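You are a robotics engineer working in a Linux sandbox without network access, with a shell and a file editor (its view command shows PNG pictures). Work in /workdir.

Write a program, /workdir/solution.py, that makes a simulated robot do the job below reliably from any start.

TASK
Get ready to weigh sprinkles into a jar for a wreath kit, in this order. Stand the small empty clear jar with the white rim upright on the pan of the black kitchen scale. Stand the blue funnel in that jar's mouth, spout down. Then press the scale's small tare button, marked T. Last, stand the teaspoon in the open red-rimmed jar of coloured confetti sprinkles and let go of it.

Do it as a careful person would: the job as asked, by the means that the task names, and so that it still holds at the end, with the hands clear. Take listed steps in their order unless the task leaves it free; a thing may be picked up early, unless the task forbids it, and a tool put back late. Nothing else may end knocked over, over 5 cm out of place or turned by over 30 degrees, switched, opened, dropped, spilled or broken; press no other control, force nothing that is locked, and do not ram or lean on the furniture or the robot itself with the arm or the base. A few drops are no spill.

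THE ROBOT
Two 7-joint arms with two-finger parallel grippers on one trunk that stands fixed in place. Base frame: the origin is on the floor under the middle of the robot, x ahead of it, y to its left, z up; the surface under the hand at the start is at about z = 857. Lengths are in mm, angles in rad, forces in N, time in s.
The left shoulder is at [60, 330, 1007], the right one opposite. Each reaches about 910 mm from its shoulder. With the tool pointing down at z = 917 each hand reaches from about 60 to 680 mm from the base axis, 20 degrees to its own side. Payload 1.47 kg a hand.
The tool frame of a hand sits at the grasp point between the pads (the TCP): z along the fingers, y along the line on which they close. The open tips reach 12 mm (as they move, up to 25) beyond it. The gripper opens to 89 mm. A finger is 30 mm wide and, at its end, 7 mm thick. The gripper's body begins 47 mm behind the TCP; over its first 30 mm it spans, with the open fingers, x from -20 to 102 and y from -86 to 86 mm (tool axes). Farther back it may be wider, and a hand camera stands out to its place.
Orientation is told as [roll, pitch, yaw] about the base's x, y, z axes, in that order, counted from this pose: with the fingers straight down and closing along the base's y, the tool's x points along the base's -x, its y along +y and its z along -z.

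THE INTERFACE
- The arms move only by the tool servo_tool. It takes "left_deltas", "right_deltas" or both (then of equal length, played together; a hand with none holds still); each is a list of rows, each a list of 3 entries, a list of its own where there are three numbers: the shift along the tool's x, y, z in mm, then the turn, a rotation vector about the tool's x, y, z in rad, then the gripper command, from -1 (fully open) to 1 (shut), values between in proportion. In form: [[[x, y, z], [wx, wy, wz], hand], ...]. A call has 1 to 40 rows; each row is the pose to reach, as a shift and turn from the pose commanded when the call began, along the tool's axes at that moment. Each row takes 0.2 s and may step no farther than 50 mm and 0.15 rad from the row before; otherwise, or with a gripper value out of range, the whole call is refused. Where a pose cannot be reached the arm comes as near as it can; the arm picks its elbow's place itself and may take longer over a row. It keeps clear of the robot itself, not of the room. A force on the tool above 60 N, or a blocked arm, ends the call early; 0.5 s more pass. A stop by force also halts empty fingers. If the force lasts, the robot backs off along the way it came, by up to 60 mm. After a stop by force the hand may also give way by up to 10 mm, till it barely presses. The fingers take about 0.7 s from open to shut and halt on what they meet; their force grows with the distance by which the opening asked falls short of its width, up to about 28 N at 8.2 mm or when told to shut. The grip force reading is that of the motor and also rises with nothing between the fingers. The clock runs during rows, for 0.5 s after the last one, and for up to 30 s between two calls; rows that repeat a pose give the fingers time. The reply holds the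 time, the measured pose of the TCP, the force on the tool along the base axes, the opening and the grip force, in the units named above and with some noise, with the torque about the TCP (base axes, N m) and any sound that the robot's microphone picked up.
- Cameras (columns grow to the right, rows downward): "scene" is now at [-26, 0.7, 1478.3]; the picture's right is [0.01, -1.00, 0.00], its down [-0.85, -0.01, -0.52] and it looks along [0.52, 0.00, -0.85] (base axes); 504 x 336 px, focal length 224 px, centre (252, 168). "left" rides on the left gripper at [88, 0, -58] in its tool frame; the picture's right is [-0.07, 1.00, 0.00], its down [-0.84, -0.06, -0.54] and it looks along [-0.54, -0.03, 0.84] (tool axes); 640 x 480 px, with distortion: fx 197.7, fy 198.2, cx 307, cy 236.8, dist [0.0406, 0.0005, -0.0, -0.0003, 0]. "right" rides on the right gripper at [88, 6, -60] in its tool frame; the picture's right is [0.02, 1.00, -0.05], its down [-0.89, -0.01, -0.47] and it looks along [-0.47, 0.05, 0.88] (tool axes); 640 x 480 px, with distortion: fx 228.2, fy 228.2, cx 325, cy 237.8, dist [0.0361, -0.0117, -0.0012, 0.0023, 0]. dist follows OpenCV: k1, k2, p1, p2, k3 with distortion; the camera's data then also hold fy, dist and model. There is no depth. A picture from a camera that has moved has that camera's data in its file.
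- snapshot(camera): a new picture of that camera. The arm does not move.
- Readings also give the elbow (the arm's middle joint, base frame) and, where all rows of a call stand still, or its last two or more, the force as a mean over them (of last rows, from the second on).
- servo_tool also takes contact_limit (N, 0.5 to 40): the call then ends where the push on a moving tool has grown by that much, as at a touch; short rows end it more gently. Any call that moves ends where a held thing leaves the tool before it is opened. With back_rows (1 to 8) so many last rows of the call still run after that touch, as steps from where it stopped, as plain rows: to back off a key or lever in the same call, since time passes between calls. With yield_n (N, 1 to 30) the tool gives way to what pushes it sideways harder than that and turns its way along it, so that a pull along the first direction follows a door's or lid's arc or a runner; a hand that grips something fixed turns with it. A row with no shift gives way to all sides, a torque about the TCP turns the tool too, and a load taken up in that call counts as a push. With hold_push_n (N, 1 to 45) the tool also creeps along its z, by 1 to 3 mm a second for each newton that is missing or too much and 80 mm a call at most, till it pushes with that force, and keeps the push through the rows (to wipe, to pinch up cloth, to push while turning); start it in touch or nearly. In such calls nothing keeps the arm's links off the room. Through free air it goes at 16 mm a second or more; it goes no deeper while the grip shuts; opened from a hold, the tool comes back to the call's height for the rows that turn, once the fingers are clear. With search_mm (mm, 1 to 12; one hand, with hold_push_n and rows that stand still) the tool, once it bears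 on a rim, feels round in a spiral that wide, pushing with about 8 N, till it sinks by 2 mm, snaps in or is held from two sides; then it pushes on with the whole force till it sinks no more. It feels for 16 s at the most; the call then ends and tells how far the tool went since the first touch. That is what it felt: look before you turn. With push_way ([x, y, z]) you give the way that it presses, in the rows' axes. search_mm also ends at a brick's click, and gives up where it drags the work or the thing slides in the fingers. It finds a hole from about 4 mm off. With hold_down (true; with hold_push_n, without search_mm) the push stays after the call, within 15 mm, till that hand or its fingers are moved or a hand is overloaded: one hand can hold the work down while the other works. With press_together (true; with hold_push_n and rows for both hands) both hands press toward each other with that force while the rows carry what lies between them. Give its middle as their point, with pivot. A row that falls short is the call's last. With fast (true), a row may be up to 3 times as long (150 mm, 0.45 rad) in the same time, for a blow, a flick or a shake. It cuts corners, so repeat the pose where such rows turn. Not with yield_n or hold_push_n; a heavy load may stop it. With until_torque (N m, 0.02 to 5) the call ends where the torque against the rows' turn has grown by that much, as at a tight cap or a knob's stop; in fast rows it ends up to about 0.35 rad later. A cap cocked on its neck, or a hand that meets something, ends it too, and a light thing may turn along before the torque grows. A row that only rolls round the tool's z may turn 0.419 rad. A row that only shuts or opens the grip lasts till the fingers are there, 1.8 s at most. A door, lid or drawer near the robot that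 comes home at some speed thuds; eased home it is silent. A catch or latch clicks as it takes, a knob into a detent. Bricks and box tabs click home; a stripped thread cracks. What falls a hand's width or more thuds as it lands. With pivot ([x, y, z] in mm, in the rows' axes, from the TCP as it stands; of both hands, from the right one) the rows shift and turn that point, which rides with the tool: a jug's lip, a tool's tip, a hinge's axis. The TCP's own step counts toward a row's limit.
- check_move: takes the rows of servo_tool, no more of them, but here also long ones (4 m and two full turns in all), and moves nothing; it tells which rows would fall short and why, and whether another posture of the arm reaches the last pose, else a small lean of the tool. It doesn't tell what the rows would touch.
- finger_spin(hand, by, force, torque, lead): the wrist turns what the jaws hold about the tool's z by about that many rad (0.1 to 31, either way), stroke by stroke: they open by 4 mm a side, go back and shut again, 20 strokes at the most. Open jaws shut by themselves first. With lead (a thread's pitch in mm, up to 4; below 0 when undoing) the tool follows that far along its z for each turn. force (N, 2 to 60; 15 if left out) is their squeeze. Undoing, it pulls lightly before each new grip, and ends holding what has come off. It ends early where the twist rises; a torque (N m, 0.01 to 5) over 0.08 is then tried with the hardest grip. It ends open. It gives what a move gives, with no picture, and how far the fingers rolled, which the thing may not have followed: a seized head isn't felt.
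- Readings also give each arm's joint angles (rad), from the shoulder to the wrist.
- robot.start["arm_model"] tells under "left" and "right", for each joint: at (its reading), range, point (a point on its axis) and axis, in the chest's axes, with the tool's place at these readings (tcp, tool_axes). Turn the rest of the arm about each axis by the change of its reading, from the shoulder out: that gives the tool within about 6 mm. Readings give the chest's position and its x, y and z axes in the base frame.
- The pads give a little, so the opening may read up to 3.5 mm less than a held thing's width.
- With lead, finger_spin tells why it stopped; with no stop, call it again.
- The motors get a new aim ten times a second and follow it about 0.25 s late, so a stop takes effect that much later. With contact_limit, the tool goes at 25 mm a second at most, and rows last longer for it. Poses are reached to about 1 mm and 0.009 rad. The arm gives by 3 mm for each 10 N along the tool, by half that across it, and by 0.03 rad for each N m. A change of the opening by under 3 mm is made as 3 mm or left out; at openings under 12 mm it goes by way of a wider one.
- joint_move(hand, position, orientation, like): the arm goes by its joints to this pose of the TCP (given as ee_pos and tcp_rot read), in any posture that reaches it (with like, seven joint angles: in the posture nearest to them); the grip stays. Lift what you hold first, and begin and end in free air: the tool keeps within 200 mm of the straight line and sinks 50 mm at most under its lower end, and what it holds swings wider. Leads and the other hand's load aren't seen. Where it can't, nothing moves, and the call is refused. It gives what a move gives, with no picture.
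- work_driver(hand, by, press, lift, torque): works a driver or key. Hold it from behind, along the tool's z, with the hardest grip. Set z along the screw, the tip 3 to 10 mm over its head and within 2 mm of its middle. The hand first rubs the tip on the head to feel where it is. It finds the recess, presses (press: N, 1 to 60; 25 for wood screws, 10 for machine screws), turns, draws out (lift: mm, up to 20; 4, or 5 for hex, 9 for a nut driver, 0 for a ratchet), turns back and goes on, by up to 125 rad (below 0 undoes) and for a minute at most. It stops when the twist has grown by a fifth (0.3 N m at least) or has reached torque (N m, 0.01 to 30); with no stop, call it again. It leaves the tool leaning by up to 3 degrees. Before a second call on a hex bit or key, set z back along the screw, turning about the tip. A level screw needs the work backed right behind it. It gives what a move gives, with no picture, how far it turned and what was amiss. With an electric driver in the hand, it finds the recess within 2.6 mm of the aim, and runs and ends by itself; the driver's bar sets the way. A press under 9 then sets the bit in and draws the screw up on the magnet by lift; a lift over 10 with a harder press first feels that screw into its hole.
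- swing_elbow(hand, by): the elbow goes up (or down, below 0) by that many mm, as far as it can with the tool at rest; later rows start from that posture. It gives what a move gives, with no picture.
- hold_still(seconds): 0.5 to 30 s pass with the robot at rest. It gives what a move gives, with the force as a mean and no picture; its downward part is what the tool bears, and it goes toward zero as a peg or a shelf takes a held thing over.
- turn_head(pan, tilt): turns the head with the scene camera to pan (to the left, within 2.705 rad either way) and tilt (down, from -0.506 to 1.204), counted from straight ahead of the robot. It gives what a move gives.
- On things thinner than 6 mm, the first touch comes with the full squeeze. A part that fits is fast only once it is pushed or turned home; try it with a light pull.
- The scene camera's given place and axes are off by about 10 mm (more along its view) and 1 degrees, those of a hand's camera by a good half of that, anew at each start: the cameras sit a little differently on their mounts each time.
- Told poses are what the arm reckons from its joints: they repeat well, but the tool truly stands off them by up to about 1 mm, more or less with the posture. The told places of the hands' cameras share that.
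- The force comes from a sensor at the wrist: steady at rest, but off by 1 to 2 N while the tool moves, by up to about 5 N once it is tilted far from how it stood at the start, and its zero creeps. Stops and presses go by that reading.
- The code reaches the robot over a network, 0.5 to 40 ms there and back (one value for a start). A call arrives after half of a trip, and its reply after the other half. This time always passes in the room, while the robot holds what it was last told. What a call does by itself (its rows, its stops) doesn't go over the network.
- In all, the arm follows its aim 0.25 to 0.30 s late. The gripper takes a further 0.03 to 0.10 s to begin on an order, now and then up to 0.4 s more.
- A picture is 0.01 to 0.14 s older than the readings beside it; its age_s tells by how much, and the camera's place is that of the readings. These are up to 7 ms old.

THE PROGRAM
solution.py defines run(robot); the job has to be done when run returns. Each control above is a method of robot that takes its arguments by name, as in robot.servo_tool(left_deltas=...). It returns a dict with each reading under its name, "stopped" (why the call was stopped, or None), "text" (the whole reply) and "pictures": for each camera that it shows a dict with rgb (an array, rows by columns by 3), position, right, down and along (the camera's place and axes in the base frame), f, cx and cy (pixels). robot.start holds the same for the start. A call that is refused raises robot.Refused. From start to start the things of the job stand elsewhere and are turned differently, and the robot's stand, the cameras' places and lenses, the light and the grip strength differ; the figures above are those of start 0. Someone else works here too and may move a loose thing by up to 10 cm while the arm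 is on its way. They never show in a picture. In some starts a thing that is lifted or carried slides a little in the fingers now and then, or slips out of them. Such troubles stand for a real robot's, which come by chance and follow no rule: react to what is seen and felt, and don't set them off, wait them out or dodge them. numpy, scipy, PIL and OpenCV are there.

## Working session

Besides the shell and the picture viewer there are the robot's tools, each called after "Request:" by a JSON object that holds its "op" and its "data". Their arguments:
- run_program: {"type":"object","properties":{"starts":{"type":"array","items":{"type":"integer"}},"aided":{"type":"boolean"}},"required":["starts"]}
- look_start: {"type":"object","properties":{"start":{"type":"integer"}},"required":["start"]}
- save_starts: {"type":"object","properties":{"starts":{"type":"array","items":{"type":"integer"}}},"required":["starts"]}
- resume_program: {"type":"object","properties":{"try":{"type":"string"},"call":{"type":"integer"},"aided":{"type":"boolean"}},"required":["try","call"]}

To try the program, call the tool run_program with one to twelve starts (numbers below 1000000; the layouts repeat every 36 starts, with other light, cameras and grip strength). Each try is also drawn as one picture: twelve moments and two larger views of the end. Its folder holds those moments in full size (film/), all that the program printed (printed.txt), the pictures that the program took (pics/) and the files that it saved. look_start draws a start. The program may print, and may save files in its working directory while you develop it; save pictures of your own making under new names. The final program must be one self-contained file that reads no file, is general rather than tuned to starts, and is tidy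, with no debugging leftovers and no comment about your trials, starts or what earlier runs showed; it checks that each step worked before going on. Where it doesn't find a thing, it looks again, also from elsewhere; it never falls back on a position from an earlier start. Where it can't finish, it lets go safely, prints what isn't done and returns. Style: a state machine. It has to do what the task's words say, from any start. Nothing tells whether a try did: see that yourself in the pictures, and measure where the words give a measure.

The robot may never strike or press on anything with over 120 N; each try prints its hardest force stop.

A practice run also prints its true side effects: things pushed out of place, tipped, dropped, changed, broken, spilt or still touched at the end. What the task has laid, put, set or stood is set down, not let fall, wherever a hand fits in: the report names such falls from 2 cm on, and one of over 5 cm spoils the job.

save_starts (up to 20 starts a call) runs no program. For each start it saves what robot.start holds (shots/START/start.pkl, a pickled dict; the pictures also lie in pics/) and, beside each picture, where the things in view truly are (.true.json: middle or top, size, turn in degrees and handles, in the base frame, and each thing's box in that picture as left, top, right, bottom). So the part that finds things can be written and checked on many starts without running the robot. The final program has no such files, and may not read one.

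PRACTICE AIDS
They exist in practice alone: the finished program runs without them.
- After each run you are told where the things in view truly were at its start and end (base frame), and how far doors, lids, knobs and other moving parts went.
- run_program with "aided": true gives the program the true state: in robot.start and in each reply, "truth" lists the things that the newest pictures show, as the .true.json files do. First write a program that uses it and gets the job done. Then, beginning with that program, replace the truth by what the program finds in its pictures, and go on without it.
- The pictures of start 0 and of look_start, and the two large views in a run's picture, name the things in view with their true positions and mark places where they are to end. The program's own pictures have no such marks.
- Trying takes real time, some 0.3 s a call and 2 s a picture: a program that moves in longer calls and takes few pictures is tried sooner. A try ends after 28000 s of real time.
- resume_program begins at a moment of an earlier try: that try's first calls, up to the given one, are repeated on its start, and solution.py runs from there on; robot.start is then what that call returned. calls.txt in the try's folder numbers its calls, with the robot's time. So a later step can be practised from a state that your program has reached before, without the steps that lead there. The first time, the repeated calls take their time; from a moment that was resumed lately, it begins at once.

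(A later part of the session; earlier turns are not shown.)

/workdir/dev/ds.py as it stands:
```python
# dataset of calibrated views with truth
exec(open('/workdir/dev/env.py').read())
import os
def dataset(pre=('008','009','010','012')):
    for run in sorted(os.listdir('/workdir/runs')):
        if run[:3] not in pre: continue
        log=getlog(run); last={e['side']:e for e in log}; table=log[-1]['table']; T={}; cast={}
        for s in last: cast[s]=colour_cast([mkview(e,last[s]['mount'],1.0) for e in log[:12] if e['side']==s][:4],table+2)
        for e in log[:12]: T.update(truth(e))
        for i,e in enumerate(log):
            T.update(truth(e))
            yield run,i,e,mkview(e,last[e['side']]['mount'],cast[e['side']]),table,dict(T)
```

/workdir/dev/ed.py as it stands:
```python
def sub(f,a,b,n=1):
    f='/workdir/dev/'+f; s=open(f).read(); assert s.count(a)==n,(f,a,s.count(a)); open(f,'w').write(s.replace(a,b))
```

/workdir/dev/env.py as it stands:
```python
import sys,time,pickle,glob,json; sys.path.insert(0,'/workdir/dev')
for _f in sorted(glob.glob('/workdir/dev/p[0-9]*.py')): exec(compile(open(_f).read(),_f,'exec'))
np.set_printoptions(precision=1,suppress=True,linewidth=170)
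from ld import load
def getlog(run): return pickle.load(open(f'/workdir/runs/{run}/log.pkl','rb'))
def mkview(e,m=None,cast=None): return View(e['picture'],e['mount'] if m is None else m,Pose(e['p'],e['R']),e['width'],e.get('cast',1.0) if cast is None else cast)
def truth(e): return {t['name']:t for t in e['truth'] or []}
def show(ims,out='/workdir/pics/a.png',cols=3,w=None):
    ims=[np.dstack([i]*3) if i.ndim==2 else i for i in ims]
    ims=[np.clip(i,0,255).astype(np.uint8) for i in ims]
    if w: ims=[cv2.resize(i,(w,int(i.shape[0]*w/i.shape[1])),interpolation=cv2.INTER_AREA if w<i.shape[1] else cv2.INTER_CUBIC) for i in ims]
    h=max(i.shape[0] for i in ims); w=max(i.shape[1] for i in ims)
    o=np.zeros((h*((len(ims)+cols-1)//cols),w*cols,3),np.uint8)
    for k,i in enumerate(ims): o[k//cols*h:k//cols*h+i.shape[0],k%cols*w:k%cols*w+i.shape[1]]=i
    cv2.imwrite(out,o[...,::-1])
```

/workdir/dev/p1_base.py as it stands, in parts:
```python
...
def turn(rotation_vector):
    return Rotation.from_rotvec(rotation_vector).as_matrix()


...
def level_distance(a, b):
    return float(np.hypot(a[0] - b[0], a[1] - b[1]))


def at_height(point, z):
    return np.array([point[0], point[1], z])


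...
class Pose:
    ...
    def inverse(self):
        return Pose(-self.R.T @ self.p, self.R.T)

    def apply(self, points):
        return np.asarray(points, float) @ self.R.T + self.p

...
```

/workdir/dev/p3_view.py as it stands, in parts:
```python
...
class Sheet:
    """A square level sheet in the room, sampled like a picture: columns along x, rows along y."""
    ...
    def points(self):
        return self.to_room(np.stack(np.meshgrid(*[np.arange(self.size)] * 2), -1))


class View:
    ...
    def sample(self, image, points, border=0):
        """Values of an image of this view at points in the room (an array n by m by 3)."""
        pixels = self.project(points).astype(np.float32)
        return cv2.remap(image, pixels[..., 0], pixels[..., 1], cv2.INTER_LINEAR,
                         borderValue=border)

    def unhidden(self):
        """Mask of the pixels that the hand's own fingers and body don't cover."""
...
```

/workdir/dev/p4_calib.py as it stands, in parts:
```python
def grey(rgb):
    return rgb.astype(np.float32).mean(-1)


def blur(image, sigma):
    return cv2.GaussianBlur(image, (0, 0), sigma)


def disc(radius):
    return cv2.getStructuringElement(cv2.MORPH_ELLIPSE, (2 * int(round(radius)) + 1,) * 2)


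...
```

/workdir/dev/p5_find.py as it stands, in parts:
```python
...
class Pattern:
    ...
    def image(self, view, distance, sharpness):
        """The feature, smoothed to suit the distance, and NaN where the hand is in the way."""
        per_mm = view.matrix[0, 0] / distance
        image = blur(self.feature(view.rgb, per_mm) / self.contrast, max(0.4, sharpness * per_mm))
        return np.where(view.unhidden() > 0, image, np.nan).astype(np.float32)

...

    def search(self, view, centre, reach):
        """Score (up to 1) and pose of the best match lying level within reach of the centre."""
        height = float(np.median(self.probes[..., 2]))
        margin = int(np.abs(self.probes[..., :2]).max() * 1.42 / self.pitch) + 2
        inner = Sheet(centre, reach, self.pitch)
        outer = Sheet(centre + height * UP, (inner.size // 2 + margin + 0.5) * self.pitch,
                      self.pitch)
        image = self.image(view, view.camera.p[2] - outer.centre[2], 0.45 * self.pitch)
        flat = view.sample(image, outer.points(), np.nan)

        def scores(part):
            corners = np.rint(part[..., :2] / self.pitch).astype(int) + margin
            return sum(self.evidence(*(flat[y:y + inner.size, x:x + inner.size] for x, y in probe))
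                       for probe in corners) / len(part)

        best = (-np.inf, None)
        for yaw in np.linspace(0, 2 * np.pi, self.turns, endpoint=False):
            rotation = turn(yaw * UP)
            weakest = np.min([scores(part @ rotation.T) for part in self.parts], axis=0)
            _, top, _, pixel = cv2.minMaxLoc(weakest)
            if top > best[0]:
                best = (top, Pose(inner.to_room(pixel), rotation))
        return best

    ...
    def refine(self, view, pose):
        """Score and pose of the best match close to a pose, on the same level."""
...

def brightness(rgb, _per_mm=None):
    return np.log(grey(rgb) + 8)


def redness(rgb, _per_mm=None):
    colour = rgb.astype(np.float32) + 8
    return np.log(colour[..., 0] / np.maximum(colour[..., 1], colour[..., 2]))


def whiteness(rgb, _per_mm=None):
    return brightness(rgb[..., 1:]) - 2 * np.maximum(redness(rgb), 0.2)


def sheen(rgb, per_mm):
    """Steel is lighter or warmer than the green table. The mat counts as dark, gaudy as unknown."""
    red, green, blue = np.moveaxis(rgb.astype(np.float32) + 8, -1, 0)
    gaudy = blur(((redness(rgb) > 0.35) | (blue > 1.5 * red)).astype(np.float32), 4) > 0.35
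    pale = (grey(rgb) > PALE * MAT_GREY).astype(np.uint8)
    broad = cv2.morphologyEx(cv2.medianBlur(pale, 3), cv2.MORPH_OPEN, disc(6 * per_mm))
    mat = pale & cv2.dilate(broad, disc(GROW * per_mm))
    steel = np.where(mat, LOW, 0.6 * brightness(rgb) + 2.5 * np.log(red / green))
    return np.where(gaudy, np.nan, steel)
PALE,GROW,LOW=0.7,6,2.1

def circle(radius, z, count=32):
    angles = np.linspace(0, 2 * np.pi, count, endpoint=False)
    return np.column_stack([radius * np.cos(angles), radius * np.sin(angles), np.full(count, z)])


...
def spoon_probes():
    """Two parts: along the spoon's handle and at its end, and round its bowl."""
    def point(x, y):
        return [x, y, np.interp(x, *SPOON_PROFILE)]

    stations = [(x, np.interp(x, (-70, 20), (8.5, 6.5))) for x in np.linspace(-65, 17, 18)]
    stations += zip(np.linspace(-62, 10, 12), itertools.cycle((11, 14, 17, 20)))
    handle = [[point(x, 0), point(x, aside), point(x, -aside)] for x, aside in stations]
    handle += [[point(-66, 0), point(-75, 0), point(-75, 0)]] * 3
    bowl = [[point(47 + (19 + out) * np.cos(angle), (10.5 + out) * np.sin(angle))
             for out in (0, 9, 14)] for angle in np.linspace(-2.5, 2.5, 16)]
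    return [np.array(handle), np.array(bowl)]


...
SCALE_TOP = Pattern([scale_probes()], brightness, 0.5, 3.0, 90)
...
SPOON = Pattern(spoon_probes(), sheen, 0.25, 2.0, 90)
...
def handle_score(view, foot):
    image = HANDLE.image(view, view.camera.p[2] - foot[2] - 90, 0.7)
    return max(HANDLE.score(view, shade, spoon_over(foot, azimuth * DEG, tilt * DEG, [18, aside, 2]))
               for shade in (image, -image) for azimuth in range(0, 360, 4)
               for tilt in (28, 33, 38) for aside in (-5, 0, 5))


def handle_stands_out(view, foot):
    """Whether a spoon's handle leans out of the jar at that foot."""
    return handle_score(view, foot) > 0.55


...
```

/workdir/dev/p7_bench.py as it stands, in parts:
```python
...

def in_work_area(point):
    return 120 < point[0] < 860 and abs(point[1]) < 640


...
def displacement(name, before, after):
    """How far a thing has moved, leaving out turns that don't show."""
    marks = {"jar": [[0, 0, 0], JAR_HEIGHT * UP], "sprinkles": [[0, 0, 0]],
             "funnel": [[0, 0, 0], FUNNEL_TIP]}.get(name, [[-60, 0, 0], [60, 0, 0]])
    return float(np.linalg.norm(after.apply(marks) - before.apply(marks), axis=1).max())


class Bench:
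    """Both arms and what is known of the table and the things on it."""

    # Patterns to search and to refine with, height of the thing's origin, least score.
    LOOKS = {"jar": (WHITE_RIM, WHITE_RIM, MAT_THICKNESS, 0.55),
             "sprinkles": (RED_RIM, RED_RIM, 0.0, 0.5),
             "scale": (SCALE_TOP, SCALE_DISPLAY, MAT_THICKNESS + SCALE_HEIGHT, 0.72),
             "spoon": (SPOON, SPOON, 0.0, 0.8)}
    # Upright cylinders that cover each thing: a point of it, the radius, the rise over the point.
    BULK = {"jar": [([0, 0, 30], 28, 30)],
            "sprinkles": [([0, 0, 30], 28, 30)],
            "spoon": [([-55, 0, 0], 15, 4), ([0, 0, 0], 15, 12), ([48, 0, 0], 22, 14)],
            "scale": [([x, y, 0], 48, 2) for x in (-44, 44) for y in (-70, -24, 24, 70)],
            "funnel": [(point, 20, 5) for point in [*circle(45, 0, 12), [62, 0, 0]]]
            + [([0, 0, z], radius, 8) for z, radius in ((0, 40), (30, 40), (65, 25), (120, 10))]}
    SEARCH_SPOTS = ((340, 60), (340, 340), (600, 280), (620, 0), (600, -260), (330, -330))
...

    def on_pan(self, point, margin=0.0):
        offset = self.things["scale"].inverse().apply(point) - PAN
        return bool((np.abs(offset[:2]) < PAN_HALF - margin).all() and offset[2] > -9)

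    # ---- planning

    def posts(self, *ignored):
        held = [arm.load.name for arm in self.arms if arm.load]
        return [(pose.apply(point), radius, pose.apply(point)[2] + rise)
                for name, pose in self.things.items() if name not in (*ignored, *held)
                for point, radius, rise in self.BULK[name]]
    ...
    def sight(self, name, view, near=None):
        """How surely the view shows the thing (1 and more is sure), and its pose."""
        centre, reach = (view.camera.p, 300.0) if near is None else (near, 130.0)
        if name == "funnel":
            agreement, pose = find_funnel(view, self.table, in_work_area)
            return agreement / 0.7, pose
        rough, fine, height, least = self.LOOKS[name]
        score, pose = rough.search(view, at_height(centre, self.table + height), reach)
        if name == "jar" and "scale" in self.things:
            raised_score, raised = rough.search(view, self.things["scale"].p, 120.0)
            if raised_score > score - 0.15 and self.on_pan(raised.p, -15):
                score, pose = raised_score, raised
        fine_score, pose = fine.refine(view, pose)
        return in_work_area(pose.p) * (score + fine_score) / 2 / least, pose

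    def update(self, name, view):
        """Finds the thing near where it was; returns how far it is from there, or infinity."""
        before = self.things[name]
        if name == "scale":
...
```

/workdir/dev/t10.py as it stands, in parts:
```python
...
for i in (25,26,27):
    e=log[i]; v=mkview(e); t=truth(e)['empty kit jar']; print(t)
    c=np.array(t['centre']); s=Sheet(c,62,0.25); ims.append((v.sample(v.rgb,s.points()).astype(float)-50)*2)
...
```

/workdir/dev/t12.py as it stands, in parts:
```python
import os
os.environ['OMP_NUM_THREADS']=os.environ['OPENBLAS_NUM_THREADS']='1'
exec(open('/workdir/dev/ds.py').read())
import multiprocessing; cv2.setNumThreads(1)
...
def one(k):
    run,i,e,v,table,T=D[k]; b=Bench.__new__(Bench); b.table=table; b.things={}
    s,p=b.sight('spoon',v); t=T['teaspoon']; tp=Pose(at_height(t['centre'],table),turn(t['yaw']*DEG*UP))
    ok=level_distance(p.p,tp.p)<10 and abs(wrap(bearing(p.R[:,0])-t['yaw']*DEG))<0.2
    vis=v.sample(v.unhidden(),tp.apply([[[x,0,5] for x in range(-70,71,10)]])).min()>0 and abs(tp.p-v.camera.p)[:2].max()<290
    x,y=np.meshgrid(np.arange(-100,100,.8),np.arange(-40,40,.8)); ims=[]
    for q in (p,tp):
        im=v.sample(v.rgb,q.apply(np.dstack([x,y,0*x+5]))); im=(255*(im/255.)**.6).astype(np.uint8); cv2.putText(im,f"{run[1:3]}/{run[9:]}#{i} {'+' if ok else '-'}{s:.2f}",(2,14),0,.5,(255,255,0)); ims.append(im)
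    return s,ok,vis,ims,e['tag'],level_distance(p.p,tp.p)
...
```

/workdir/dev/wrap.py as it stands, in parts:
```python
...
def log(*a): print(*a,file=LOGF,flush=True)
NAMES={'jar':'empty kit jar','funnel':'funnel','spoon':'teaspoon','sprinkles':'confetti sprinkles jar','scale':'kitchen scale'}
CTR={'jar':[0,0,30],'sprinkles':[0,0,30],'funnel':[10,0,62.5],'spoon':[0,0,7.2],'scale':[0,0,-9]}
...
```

View /workdir/pics/a.png

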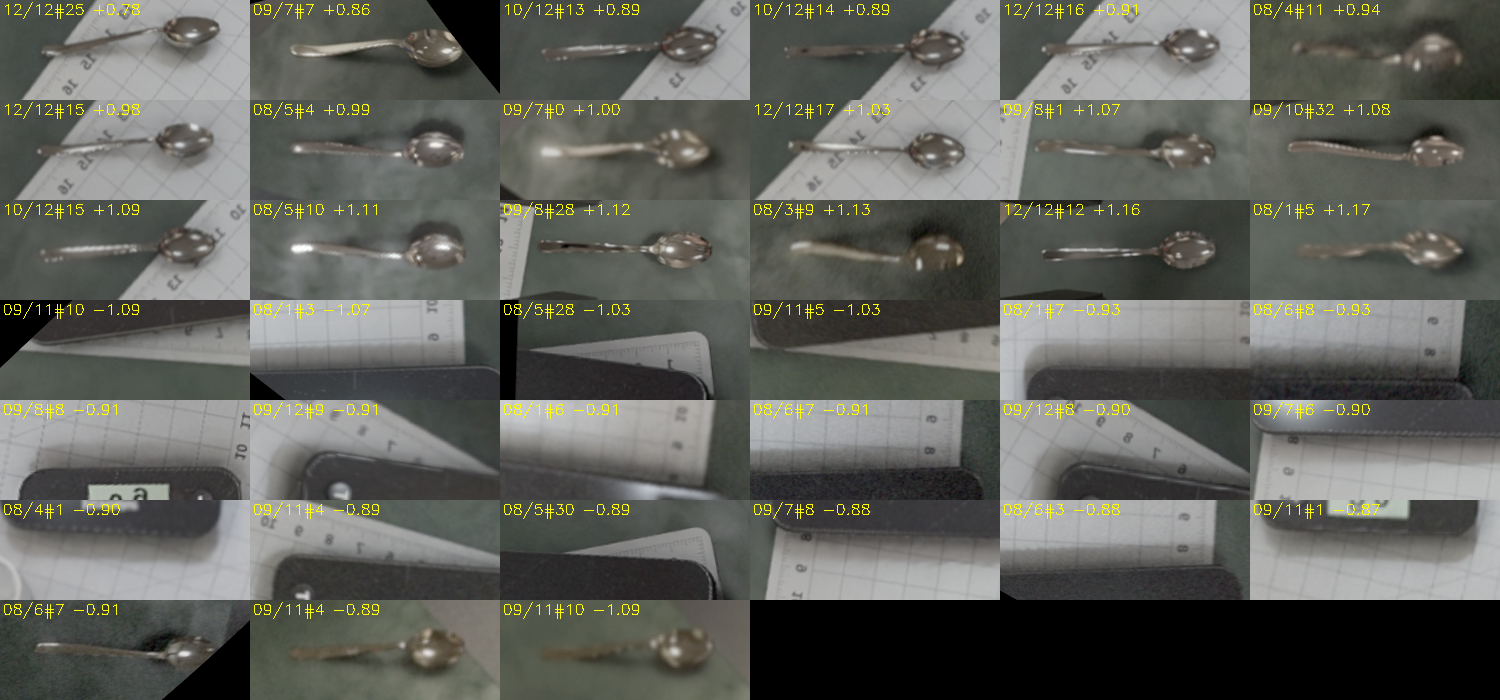

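```bash
cd /workdir/dev; python - <<'EOF'
from ed import sub
sub('p5_find.py','''    def search(self, view, centre, reach):
        """Score (up to 1) and pose of the best match lying level within reach of the centre."""''','''    def search(self, view, centre, reach, allowed):
        """Score (up to 1) and pose of the best match at an allowed place on the centre's level."""''')
sub('p5_find.py','''        flat = view.sample(image, outer.points(), np.nan)

''','''        flat = view.sample(image, outer.points(), np.nan)
        barred = ~allowed(inner.points())

''')
sub('p5_find.py','''cv2.minMaxLoc(weakest)''','''cv2.minMaxLoc(weakest - barred)''')
sub('p7_bench.py','''def in_work_area(point):
    return 120 < point[0] < 860 and abs(point[1]) < 640
''','''def in_work_area(points):
    return (points[..., 0] > 120) & (points[..., 0] < 860) & (np.abs(points[..., 1]) < 640)
''')
sub('p7_bench.py','''    def on_pan(self, point, margin=0.0):
        offset = self.things["scale"].inverse().apply(point) - PAN
        return bool((np.abs(offset[:2]) < PAN_HALF - margin).all() and offset[2] > -9)
''','''    def on_pan(self, point, margin=0.0):
        offset = self.things["scale"].inverse().apply(point) - PAN
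        return bool((np.abs(offset[:2]) < PAN_HALF - margin).all() and offset[2] > -9)

    def off_scale(self, points):
        """How far points lie outside the scale's outline, seen from above."""
        if "scale" not in self.things:
            return np.inf
        return (np.abs(self.things["scale"].inverse().apply(points)[..., :2]) - SCALE_HALF).max(-1)
''')
sub('p7_bench.py','''        score, pose = rough.search(view, at_height(centre, self.table + height), reach)
        if name == "jar" and "scale" in self.things:
            raised_score, raised = rough.search(view, self.things["scale"].p, 120.0)
            if raised_score > score - 0.15 and self.on_pan(raised.p, -15):
                score, pose = raised_score, raised
        fine_score, pose = fine.refine(view, pose)
        return in_work_area(pose.p) * (score + fine_score) / 2 / least, pose
''','''        score, pose = rough.search(
            view, at_height(centre, self.table + height), reach,
            lambda points: in_work_area(points) & (name == "scale" or self.off_scale(points) > 24))
        if name == "jar" and "scale" in self.things:
            raised_score, raised = rough.search(view, self.things["scale"].p, 140.0,
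                                                lambda points: self.off_scale(points) < 0)
            if raised_score > score - 0.15:
                score, pose = raised_score, raised
        fine_score, pose = fine.refine(view, pose)
        return (score + fine_score) / 2 / least, pose
''')
sub('t12.py',"b.things={}\n","b.things={'scale':Pose(np.array(T['kitchen scale']['centre'])+9*UP,turn(T['kitchen scale']['yaw']*DEG*UP))}\n")
EOF
time python t12.py
```

```text
pos 66 0.73 0.78 0.86 0.89 0.89 0.91 0.91 0.94 0.98 0.99 1.00 1.03 1.07 1.08 1.09 1.11 1.12 1.13 1.16 1.17 1.18 1.18 1.18 1.18 1.19
neg 188 0.86 0.86 0.84 0.83 0.83 0.81 0.78 0.78 0.77 0.77 0.77 0.76
miss 1
mat +0.89 +0.89 +1.09 +0.98 +0.91 +1.03 +0.78 -0.86 -0.67
close 1.08/1.3 1.12/2.1 1.16/3.0 1.18/1.0 1.18/3.5 1.18/3.6 1.19/3.3 1.20/3.7 1.21/2.5 1.23/1.6 1.24/1.8 1.24/1.5 1.25/4.0 1.25/1.2 1.25/0.7 1.25/1.7 1.25/1.4
real	1m10.959s
user	2m9.240s
sys	0m1.120s
```

View /workdir/pics/a.png

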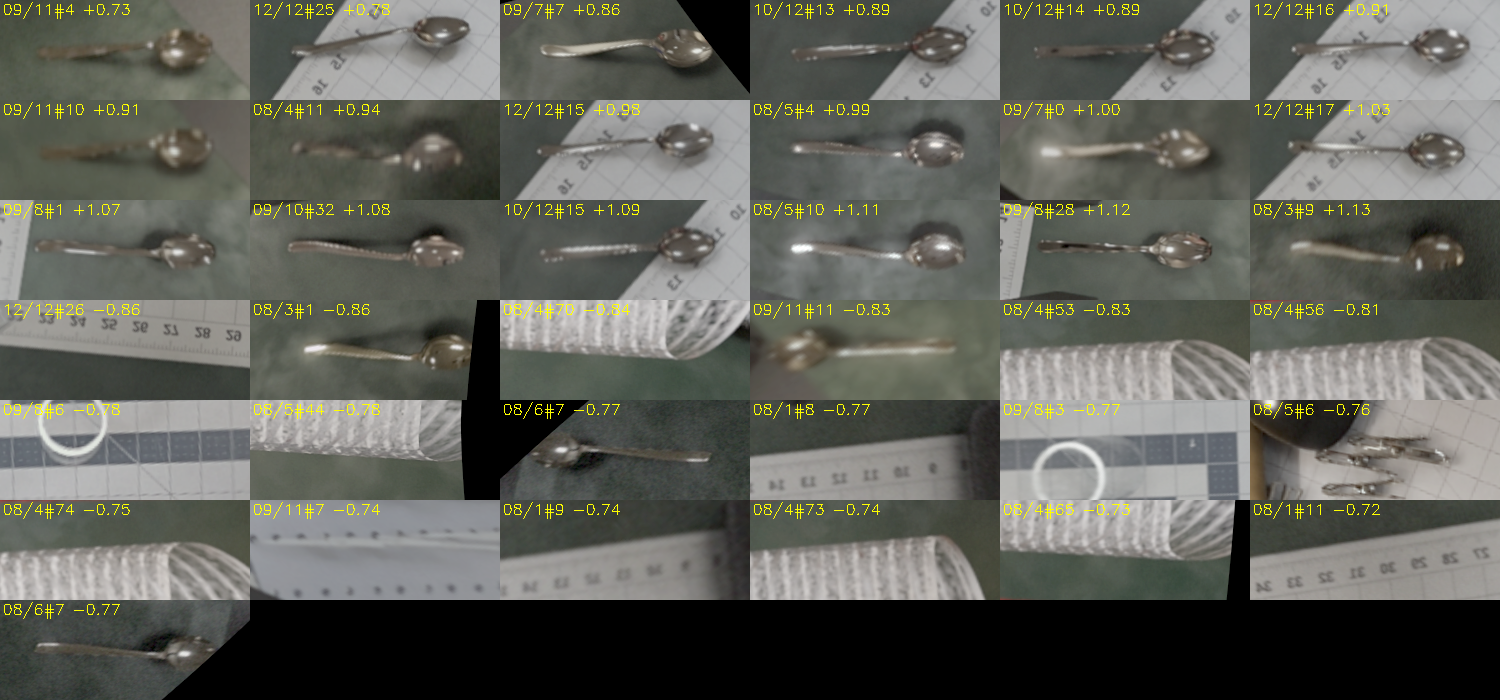

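```bash
cd /workdir/dev; python - <<'EOF'
from ed import sub
sub('p5_find.py','''    handle += [[point(-66, 0), point(-75, 0), point(-75, 0)]] * 3
''','')
sub('p5_find.py','''    return [np.array(handle), np.array(bowl)]''','''    ends = [[point(x, 0), point(-76, 0), point(-83, 0)] for x in (-67, -65, -63, -60)]
    ends += [[point(x, y), point(78, y), point(85, y)] for x in (54, 62) for y in (-4, 4)]
    return [np.array(part) for part in (handle, bowl, ends)]''')
sub('p5_find.py','''Two parts: along the spoon's handle and at its end, and round its bowl.''','''Three parts: along the spoon's handle, round its bowl and at its ends.''')
EOF
python t12.py; python t12.py PALE=0.62;  python t12.py GROW=3; python t12.py LOW=2.35;  python t12.py PALE=0.8 GROW=3
```

```text
pos 67 0.52 0.62 0.62 0.74 0.75 0.77 0.84 0.86 0.88 0.92 0.94 1.01 1.03 1.06 1.07 1.08 1.08 1.09 1.10 1.11 1.13 1.14 1.14 1.14 1.15
neg 185 0.84 0.82 0.77 0.76 0.76 0.75 0.75 0.74 0.72 0.70 0.69 0.68
miss 0
mat +0.84 +0.88 +1.07 +0.94 +0.86 +1.03 +0.75 -0.82 -0.66
close 1.06/1.3 1.08/3.9 1.10/1.8 1.14/3.0 1.14/2.8 1.16/1.7 1.18/3.6 1.19/0.3 1.19/3.3 1.23/2.0 1.24/1.8 1.24/2.5 1.25/4.2 1.25/1.2 1.25/0.9 1.25/2.4 1.25/1.6
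pos 65 0.52 0.62 0.62 0.74 0.77 0.78 0.78 0.90 0.90 0.92 0.96 0.96 0.96 1.01 1.06 1.08 1.09 1.09 1.10 1.10 1.13 1.13 1.14 1.14 1.14
neg 185 0.80 0.79 0.77 0.76 0.71 0.65 0.65 0.65 0.63 0.63 0.63 0.63
miss 2
mat +1.17 +0.96 +1.13 +0.90 +0.96 +1.09 +0.77 -0.47 -0.60
close 1.06/1.3 1.08/3.9 1.10/1.8 1.14/3.0 1.14/2.8 1.16/1.7 1.18/3.6 1.19/0.3 1.19/3.3 1.23/2.0 1.24/1.8 1.24/2.5 1.25/4.2 1.25/1.2 1.25/0.9 1.25/2.4 1.25/1.6
pos 67 0.52 0.62 0.62 0.67 0.74 0.77 0.78 0.86 0.91 0.92 0.96 0.99 1.01 1.05 1.06 1.08 1.08 1.09 1.10 1.11 1.13 1.14 1.14 1.14 1.15
neg 184 0.81 0.80 0.78 0.77 0.73 0.72 0.71 0.71 0.70 0.70 0.70 0.69
miss 0
mat +0.78 +0.86 +0.91 +0.96 +1.05 +0.99 +0.67 -0.48 -0.70
close 1.06/1.3 1.08/3.9 1.10/1.8 1.14/3.0 1.14/2.8 1.16/1.7 1.18/3.6 1.19/0.3 1.19/3.3 1.23/2.0 1.24/1.8 1.24/2.5 1.25/4.2 1.25/1.2 1.25/0.9 1.25/2.4 1.25/1.6
pos 67 0.52 0.58 0.62 0.62 0.66 0.74 0.77 0.77 0.80 0.81 0.83 0.84 0.91 0.92 1.01 1.06 1.08 1.09 1.09 1.11 1.13 1.14 1.14 1.14 1.15
neg 181 0.79 0.70 0.69 0.69 0.68 0.67 0.66 0.65 0.64 0.63 0.63 0.62
miss 0
mat +0.58 +0.77 +0.80 +0.84 +0.81 +0.83 +0.66 -0.79 -0.59
close 0.91/2.0 1.06/1.3 1.08/3.9 1.14/3.0 1.14/2.8 1.16/1.7 1.18/3.6 1.19/0.3 1.19/3.3 1.23/2.0 1.24/1.8 1.24/2.5 1.25/4.2 1.25/1.2 1.25/0.9 1.25/2.4 1.25/1.6
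pos 61 0.40 0.52 0.59 0.62 0.72 0.76 0.85 0.92 1.01 1.06 1.08 1.08 1.09 1.11 1.13 1.13 1.14 1.14 1.14 1.15 1.16 1.16 1.18 1.19 1.19
neg 194 1.01 0.85 0.84 0.84 0.84 0.84 0.83 0.83 0.83 0.81 0.79 0.79
miss 6
mat -0.68 +0.76 +0.72 -0.70 +0.85 -0.73 +0.59 -0.52 -0.75
close 0.40/1.7 1.06/1.3 1.08/3.9 1.14/3.0 1.14/2.8 1.16/1.7 1.18/3.6 1.19/0.3 1.19/3.3 1.23/2.0 1.24/1.8 1.24/2.5 1.25/4.2 1.25/1.2 1.25/0.9 1.25/2.4 1.25/1.6
```

```bash
cd /workdir/dev; python - <<'EOF'
from ed import sub
sub('p5_find.py','''    pale = (grey(rgb) > PALE * MAT_GREY).astype(np.uint8)
    broad = cv2.morphologyEx(cv2.medianBlur(pale, 3), cv2.MORPH_OPEN, disc(6 * per_mm))
    mat = pale & cv2.dilate(broad, disc(GROW * per_mm))
''','''    patches, _ = ndimage.label(grey(rgb) > PALE * MAT_GREY)
    mat = (patches > 0) & (np.bincount(patches.ravel())[patches] > 3000)
''')
EOF
python t12.py PALE=0.5; python t12.py PALE=0.62;  python t12.py PALE=0.56
```

```text
pos 67 0.52 0.62 0.62 0.74 0.86 0.90 0.91 0.92 1.01 1.06 1.08 1.08 1.09 1.09 1.10 1.11 1.13 1.14 1.14 1.14 1.15 1.15 1.16 1.16 1.18
neg 182 0.71 0.64 0.62 0.62 0.60 0.60 0.60 0.60 0.59 0.56 0.56 0.52
miss 0
mat +1.20 +1.20 +1.15 +0.86 +1.08 +0.91 +0.90 -0.39 -0.56
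close 1.06/1.3 1.08/3.9 1.10/1.8 1.14/3.0 1.14/2.8 1.16/1.7 1.18/3.6 1.19/0.3 1.19/3.3 1.23/2.0 1.24/1.8 1.24/2.5 1.25/4.2 1.25/1.2 1.25/0.9 1.25/2.4 1.25/1.6
pos 67 0.52 0.62 0.62 0.71 0.74 0.79 0.92 0.98 1.00 1.01 1.06 1.08 1.09 1.10 1.10 1.11 1.11 1.13 1.13 1.14 1.14 1.14 1.14 1.15 1.16
neg 182 0.70 0.65 0.63 0.63 0.62 0.62 0.62 0.62 0.60 0.59 0.58 0.57
miss 0
mat +1.13 +0.98 +1.14 +0.71 +1.00 +1.11 +0.79 -0.53 -0.62
close 1.06/1.3 1.08/3.9 1.10/1.8 1.14/3.0 1.14/2.8 1.16/1.7 1.18/3.6 1.19/0.3 1.19/3.3 1.23/2.0 1.24/1.8 1.24/2.5 1.25/4.2 1.25/1.2 1.25/0.9 1.25/2.4 1.25/1.6
pos 67 0.52 0.62 0.62 0.73 0.74 0.79 0.92 1.01 1.04 1.06 1.08 1.09 1.10 1.10 1.10 1.11 1.13 1.14 1.14 1.14 1.15 1.16 1.16 1.18 1.18
neg 182 0.67 0.64 0.63 0.62 0.62 0.60 0.59 0.59 0.59 0.58 0.56 0.56
miss 0
mat +1.20 +1.18 +1.19 +0.79 +1.04 +1.10 +0.73 -0.46 -0.54
close 1.06/1.3 1.08/3.9 1.10/1.8 1.14/3.0 1.14/2.8 1.16/1.7 1.18/3.6 1.19/0.3 1.19/3.3 1.23/2.0 1.24/1.8 1.24/2.5 1.25/4.2 1.25/1.2 1.25/0.9 1.25/2.4 1.25/1.6
```

View /workdir/pics/a.png

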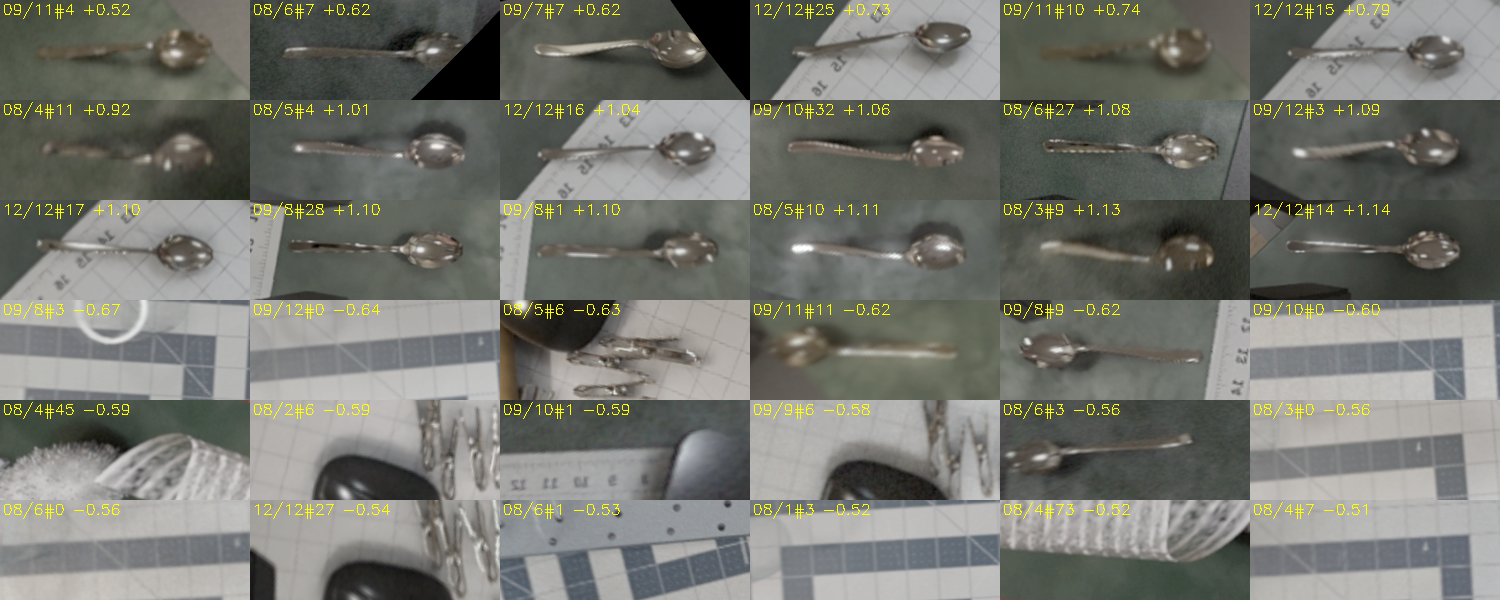

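```bash
cd /workdir/dev; python - <<'EOF'
from ed import sub
s=open('p5_find.py').read()
s=s.replace(', _per_mm=None','').replace('def sheen(rgb, per_mm)','def sheen(rgb)').replace('self.feature(view.rgb, per_mm)','self.feature(view.rgb)').replace('PALE * MAT','0.54 * MAT').replace('> 3000)','> 5000)').replace('np.where(mat, LOW,','np.where(mat, 2.1,').replace('PALE,GROW,LOW=0.7,6,2.1\n','\n')
s=s.replace('point(78, y), point(85, y)','point(76, y), point(80, y)').replace('point(-76, 0), point(-83, 0)','point(-76, 0), point(-80, 0)').replace('in (0, 9, 14)','in (0, 9, 12)')
open('p5_find.py','w').write(s)
EOF
python t12.py
cat > t13.py <<'EOF'
import os
os.environ['OMP_NUM_THREADS']=os.environ['OPENBLAS_NUM_THREADS']='1'
exec(open('/workdir/dev/ds.py').read())
import multiprocessing; cv2.setNumThreads(1)
for a in sys.argv[2:]: exec(a)
NAME=sys.argv[1]; TN={'jar':'empty kit jar','sprinkles':'confetti sprinkles jar','scale':'kitchen scale','handle':'confetti sprinkles jar'}[NAME]
D=[d for d in dataset(globals().get('PRE',('008','009'))) if d[1]<45 and d[0]!='009_start7']
def one(k):
    run,i,e,v,table,T=D[k]; b=Bench.__new__(Bench); b.table=table
    b.things={'scale':Pose(np.array(T['kitchen scale']['centre'])+9*UP,turn(T['kitchen scale']['yaw']*DEG*UP))}
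    t=T[TN]; c=np.array(t['centre'])
    if NAME=='handle':
        if level_distance(c,v.camera.p)>170 or i<12 or e['load']: return None
        p=Pose(at_height(c,table),np.eye(3)); s=handle_score(v,p.p); ok=vis=T['teaspoon']['tilt']>40 and level_distance(c,T['teaspoon']['centre'])<40
    else:
        s,p=b.sight(NAME,v); ok=np.linalg.norm(p.p+(30 if NAME!='scale' else -9)*UP-c)<10
        pts=b.things['scale'].apply(SCALE_TOP.probes[:,0]) if NAME=='scale' else c+circle(23,17)
        vis=v.sample(v.unhidden(),pts[None]).mean()>230 and abs(c-v.camera.p)[:2].max()<290 and not(NAME=='jar' and level_distance(c,T['funnel']['centre'])<60)
    ims=[]
    for q in (p.p,c):
        r=130 if NAME=='scale' else 70; im=v.sample(v.rgb,Sheet(at_height(q,c[2]+17),r,r/61).points()); im=(255*(im/255.)**.6).astype(np.uint8); cv2.putText(im,f"{run[1:3]}/{run[9:]}#{i} {'+' if ok else '-'}{s:.2f}",(2,14),0,.4,(255,255,0)); ims.append(im)
    return s,ok,vis,ims,e['tag'],level_distance(p.p,c)
with multiprocessing.Pool(2) as pool: R=[r for r in pool.map(one,range(len(D))) if r]
pos=sorted([r for r in R if r[1] and r[2]],key=lambda r:r[0]); neg=sorted([r for r in R if not r[1]],key=lambda r:-r[0]); miss=[r for r in R if r[2] and not r[1]]
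print(NAME,'pos',len(pos),*['%.2f'%r[0] for r in pos[:20]],'median %.2f'%pos[len(pos)//2][0]); print('neg',len(neg),*['%.2f'%r[0] for r in neg[:16]]); print('miss',len(miss))
show([r[3][0] for r in pos[:12]+neg[:24]]+[r[3][1] for r in miss[:12]],cols=12,out=f'/workdir/pics/{NAME}.png')
EOF
for n in handle sprinkles scale jar; do python t13.py $n; done
```

```text
pos 66 0.54 0.72 0.76 0.79 0.89 0.93 0.98 1.05 1.06 1.08 1.10 1.11 1.13 1.13 1.14 1.16 1.16 1.16 1.17 1.18 1.18 1.18 1.18 1.19 1.19
neg 185 0.71 0.69 0.68 0.68 0.67 0.63 0.63 0.62 0.62 0.62 0.61 0.59
miss 1
mat +1.22 +1.18 +1.22 +0.89 +1.08 +1.05 +0.72 -0.42 -0.62
close 1.06/1.3 1.11/1.9 1.14/3.0 1.16/2.7 1.17/2.0 1.18/2.6 1.18/3.6 1.18/0.7 1.19/3.4 1.23/2.3 1.23/1.9 1.24/2.5 1.25/4.1 1.25/1.2 1.25/0.9 1.25/2.8 1.25/1.8
handle pos 6 0.98 0.99 0.99 1.00 1.00 1.00 median 1.00
neg 32 0.48 0.47 0.26 0.22 0.22 0.21 0.20 0.20 0.19 0.18 0.17 0.17 0.17 0.17 0.17 0.16
miss 0
sprinkles pos 81 1.34 1.37 1.40 1.40 1.44 1.45 1.46 1.46 1.46 1.48 1.50 1.54 1.56 1.59 1.61 1.61 1.64 1.65 1.66 1.66 median 1.81
neg 321 0.79 0.75 0.74 0.72 0.72 0.72 0.67 0.67 0.67 0.67 0.67 0.66 0.66 0.65 0.64 0.63
miss 0
scale pos 129 0.89 0.91 0.95 0.96 0.99 1.11 1.12 1.12 1.15 1.15 1.17 1.18 1.19 1.19 1.19 1.20 1.21 1.21 1.23 1.23 median 1.30
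neg 196 1.06 0.96 0.95 0.94 0.93 0.93 0.92 0.92 0.92 0.92 0.91 0.90 0.90 0.90 0.88 0.87
miss 4
jar pos 115 0.62 0.93 0.96 1.00 1.14 1.19 1.20 1.21 1.22 1.25 1.26 1.27 1.31 1.33 1.34 1.39 1.39 1.39 1.40 1.44 median 1.81
neg 219 1.00 0.97 0.96 0.94 0.94 0.94 0.93 0.93 0.90 0.90 0.87 0.87 0.87 0.86 0.86 0.84
miss 5
```

View /workdir/pics/jar.png

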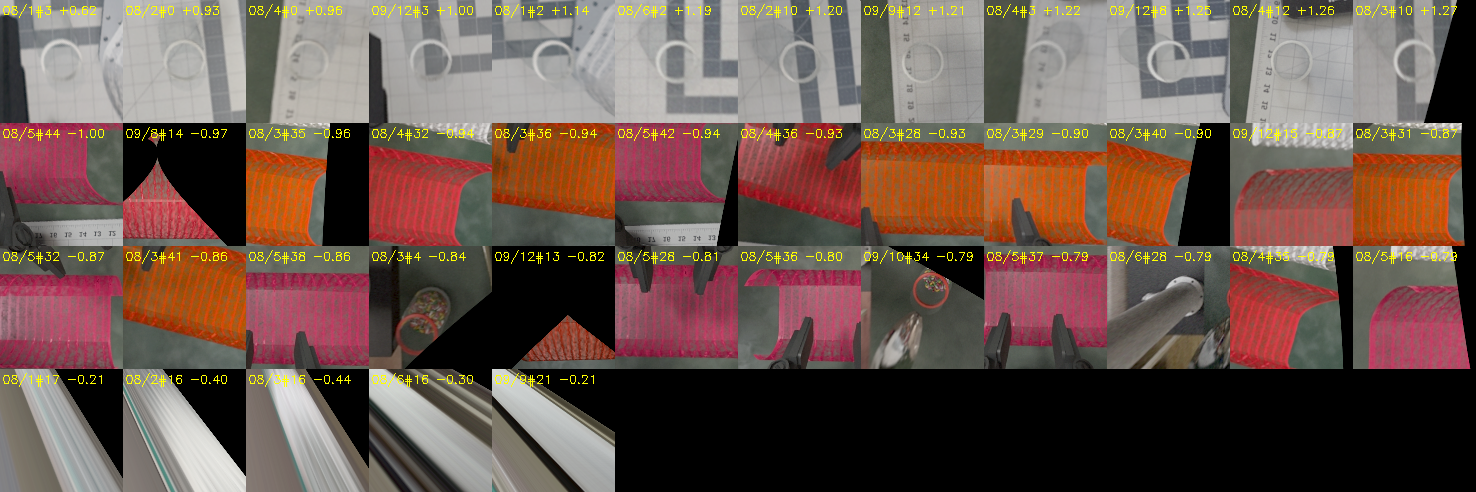

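```bash
cd /workdir/dev; python - <<'EOF'
from ed import sub
s=open('p5_find.py').read()
a=s.index('def whiteness'); b=s.index('def circle(')
s=s[:a]+'''def known(feature, gaudy):
    """The feature, but NaN in and beside gaudy things."""
    return np.where(blur(gaudy.astype(np.float32), 4) > 0.35, np.nan, feature)


def whiteness(rgb):
    return known(np.maximum(brightness(rgb[..., 1:]), np.log(0.4 * MAT_GREY)), redness(rgb) > 0.35)


def sheen(rgb):
    """Steel is lighter or warmer than the green table; the pale mat is made as dark as that."""
    red, green, blue = np.moveaxis(rgb.astype(np.float32) + 8, -1, 0)
    patches, _ = ndimage.label(grey(rgb) > 0.54 * MAT_GREY)
    mat = (patches > 0) & (np.bincount(patches.ravel())[patches] > 5000)
    steel = np.where(mat, 2.1, 0.6 * brightness(rgb) + 2.5 * np.log(red / green))
    return known(steel, (redness(rgb) > 0.35) | (blue > 1.5 * red))


'''+s[b:]
s=s.replace('handle_score(view, foot) > 0.55','handle_score(view, foot) > 0.68')
open('p5_find.py','w').write(s)
sub('p7_bench.py','(SPOON, SPOON, 0.0, 0.8)','(SPOON, SPOON, 0.0, 0.6)')
EOF
python t13.py jar; python -c "
import cv2,numpy as np
cv2.imwrite('/workdir/pics/a.png',np.vstack([cv2.imread('/workdir/pics/%s.png'%n)[:490,:1470] for n in('jar','scale','handle')]))"
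```

```text
jar pos 115 0.62 0.93 0.96 1.00 1.14 1.19 1.20 1.21 1.24 1.25 1.26 1.27 1.31 1.33 1.35 1.39 1.39 1.39 1.41 1.44 median 1.81
neg 218 0.85 0.77 0.74 0.72 0.71 0.69 0.67 0.66 0.66 0.65 0.64 0.61 0.60 0.60 0.60 0.60
miss 5Traceback (most recent call last):
  File "<string>", line 3, in <module>
    cv2.imwrite('/workdir/pics/a.png',np.vstack([cv2.imread('/workdir/pics/%s.png'%n)[:490,:1470] for n in('jar','scale','handle')]))
                                      ~~~~~~~~~^^^^^^^^^^^^^^^^^^^^^^^^^^^^^^^^^^^^^^^^^^^^^^^^^^^^^^^^^^^^^^^^^^^^^^^^^^^^^^^^^^^^^
    return _nx.concatenate(arrs, 0, dtype=dtype, casting=casting)
           ~~~~~~~~~~~~~~~^^^^^^^^^^^^^^^^^^^^^^^^^^^^^^^^^^^^^^^
ValueError: all the input array dimensions except for the concatenation axis must match exactly, but along dimension 1, the array at index 0 has size 1470 and the array at index 1 has size 1452
```

View /workdir/pics/a.png

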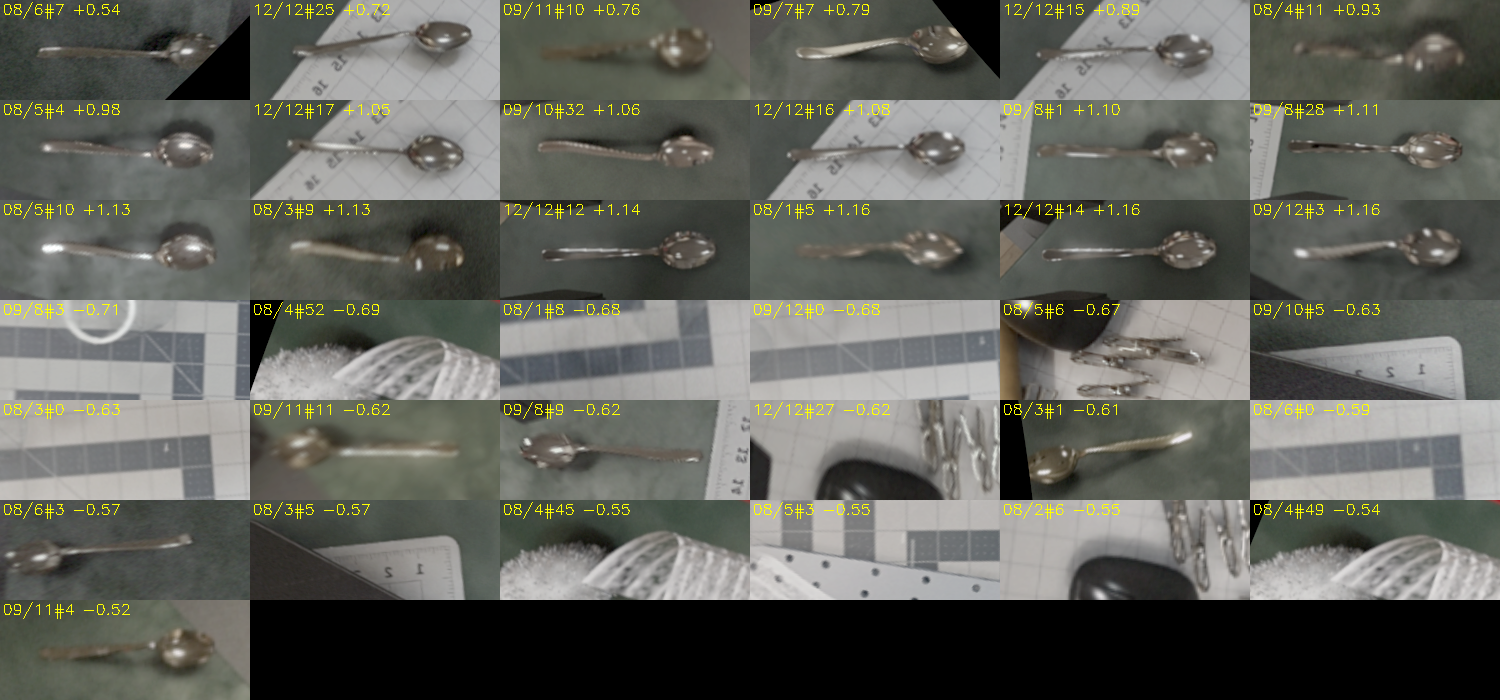

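```bash
cd /workdir/dev; python - <<'EOF'
s=open('p5_find.py').read()
a=s.index('def known'); b=s.index('def circle(')
s=s[:a]+'''def unless_red(rgb, feature):
    return np.where(blur((redness(rgb) > 0.35).astype(np.float32), 4) > 0.35, np.nan, feature)


def whiteness(rgb):
    return unless_red(rgb, np.maximum(brightness(rgb[..., 1:]), np.log(0.4 * MAT_GREY)))


def sheen(rgb):
    """Steel is lighter or warmer than the green table; the mat and what is blue count as table."""
    red, green, blue = np.moveaxis(rgb.astype(np.float32) + 8, -1, 0)
    patches, _ = ndimage.label(grey(rgb) > 0.54 * MAT_GREY)
    mat = (patches > 0) & (np.bincount(patches.ravel())[patches] > 5000)
    steel = 0.6 * brightness(rgb) + 2.5 * np.log(red / green)
    return unless_red(rgb, np.where(mat | (blur(blue / red, 1) > 1.15), 2.1, steel))


'''+s[b:]
open('p5_find.py','w').write(s)
EOF
python t12.py; python t13.py handle
```

```text
pos 66 0.71 0.96 1.01 1.05 1.19 1.23 1.31 1.40 1.42 1.44 1.46 1.48 1.51 1.51 1.52 1.54 1.54 1.55 1.56 1.57 1.57 1.57 1.58 1.58 1.59
neg 185 0.94 0.92 0.92 0.89 0.84 0.84 0.83 0.83 0.83 0.82 0.81 0.80
miss 1
mat +1.63 +1.57 +1.62 +1.19 +1.44 +1.40 +0.96 -0.56 -0.83
close 1.42/1.3 1.48/1.9 1.52/3.0 1.54/2.7 1.56/2.0 1.57/2.6 1.57/3.6 1.58/0.7 1.59/3.4 1.64/2.3 1.65/1.9 1.65/2.5 1.66/4.1 1.67/1.2 1.67/0.9 1.67/2.8 1.67/1.8
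handle pos 6 0.98 0.99 0.99 1.00 1.00 1.00 median 1.00
neg 32 0.48 0.47 0.26 0.22 0.22 0.21 0.20 0.20 0.19 0.18 0.17 0.17 0.17 0.17 0.17 0.16
miss 0
```

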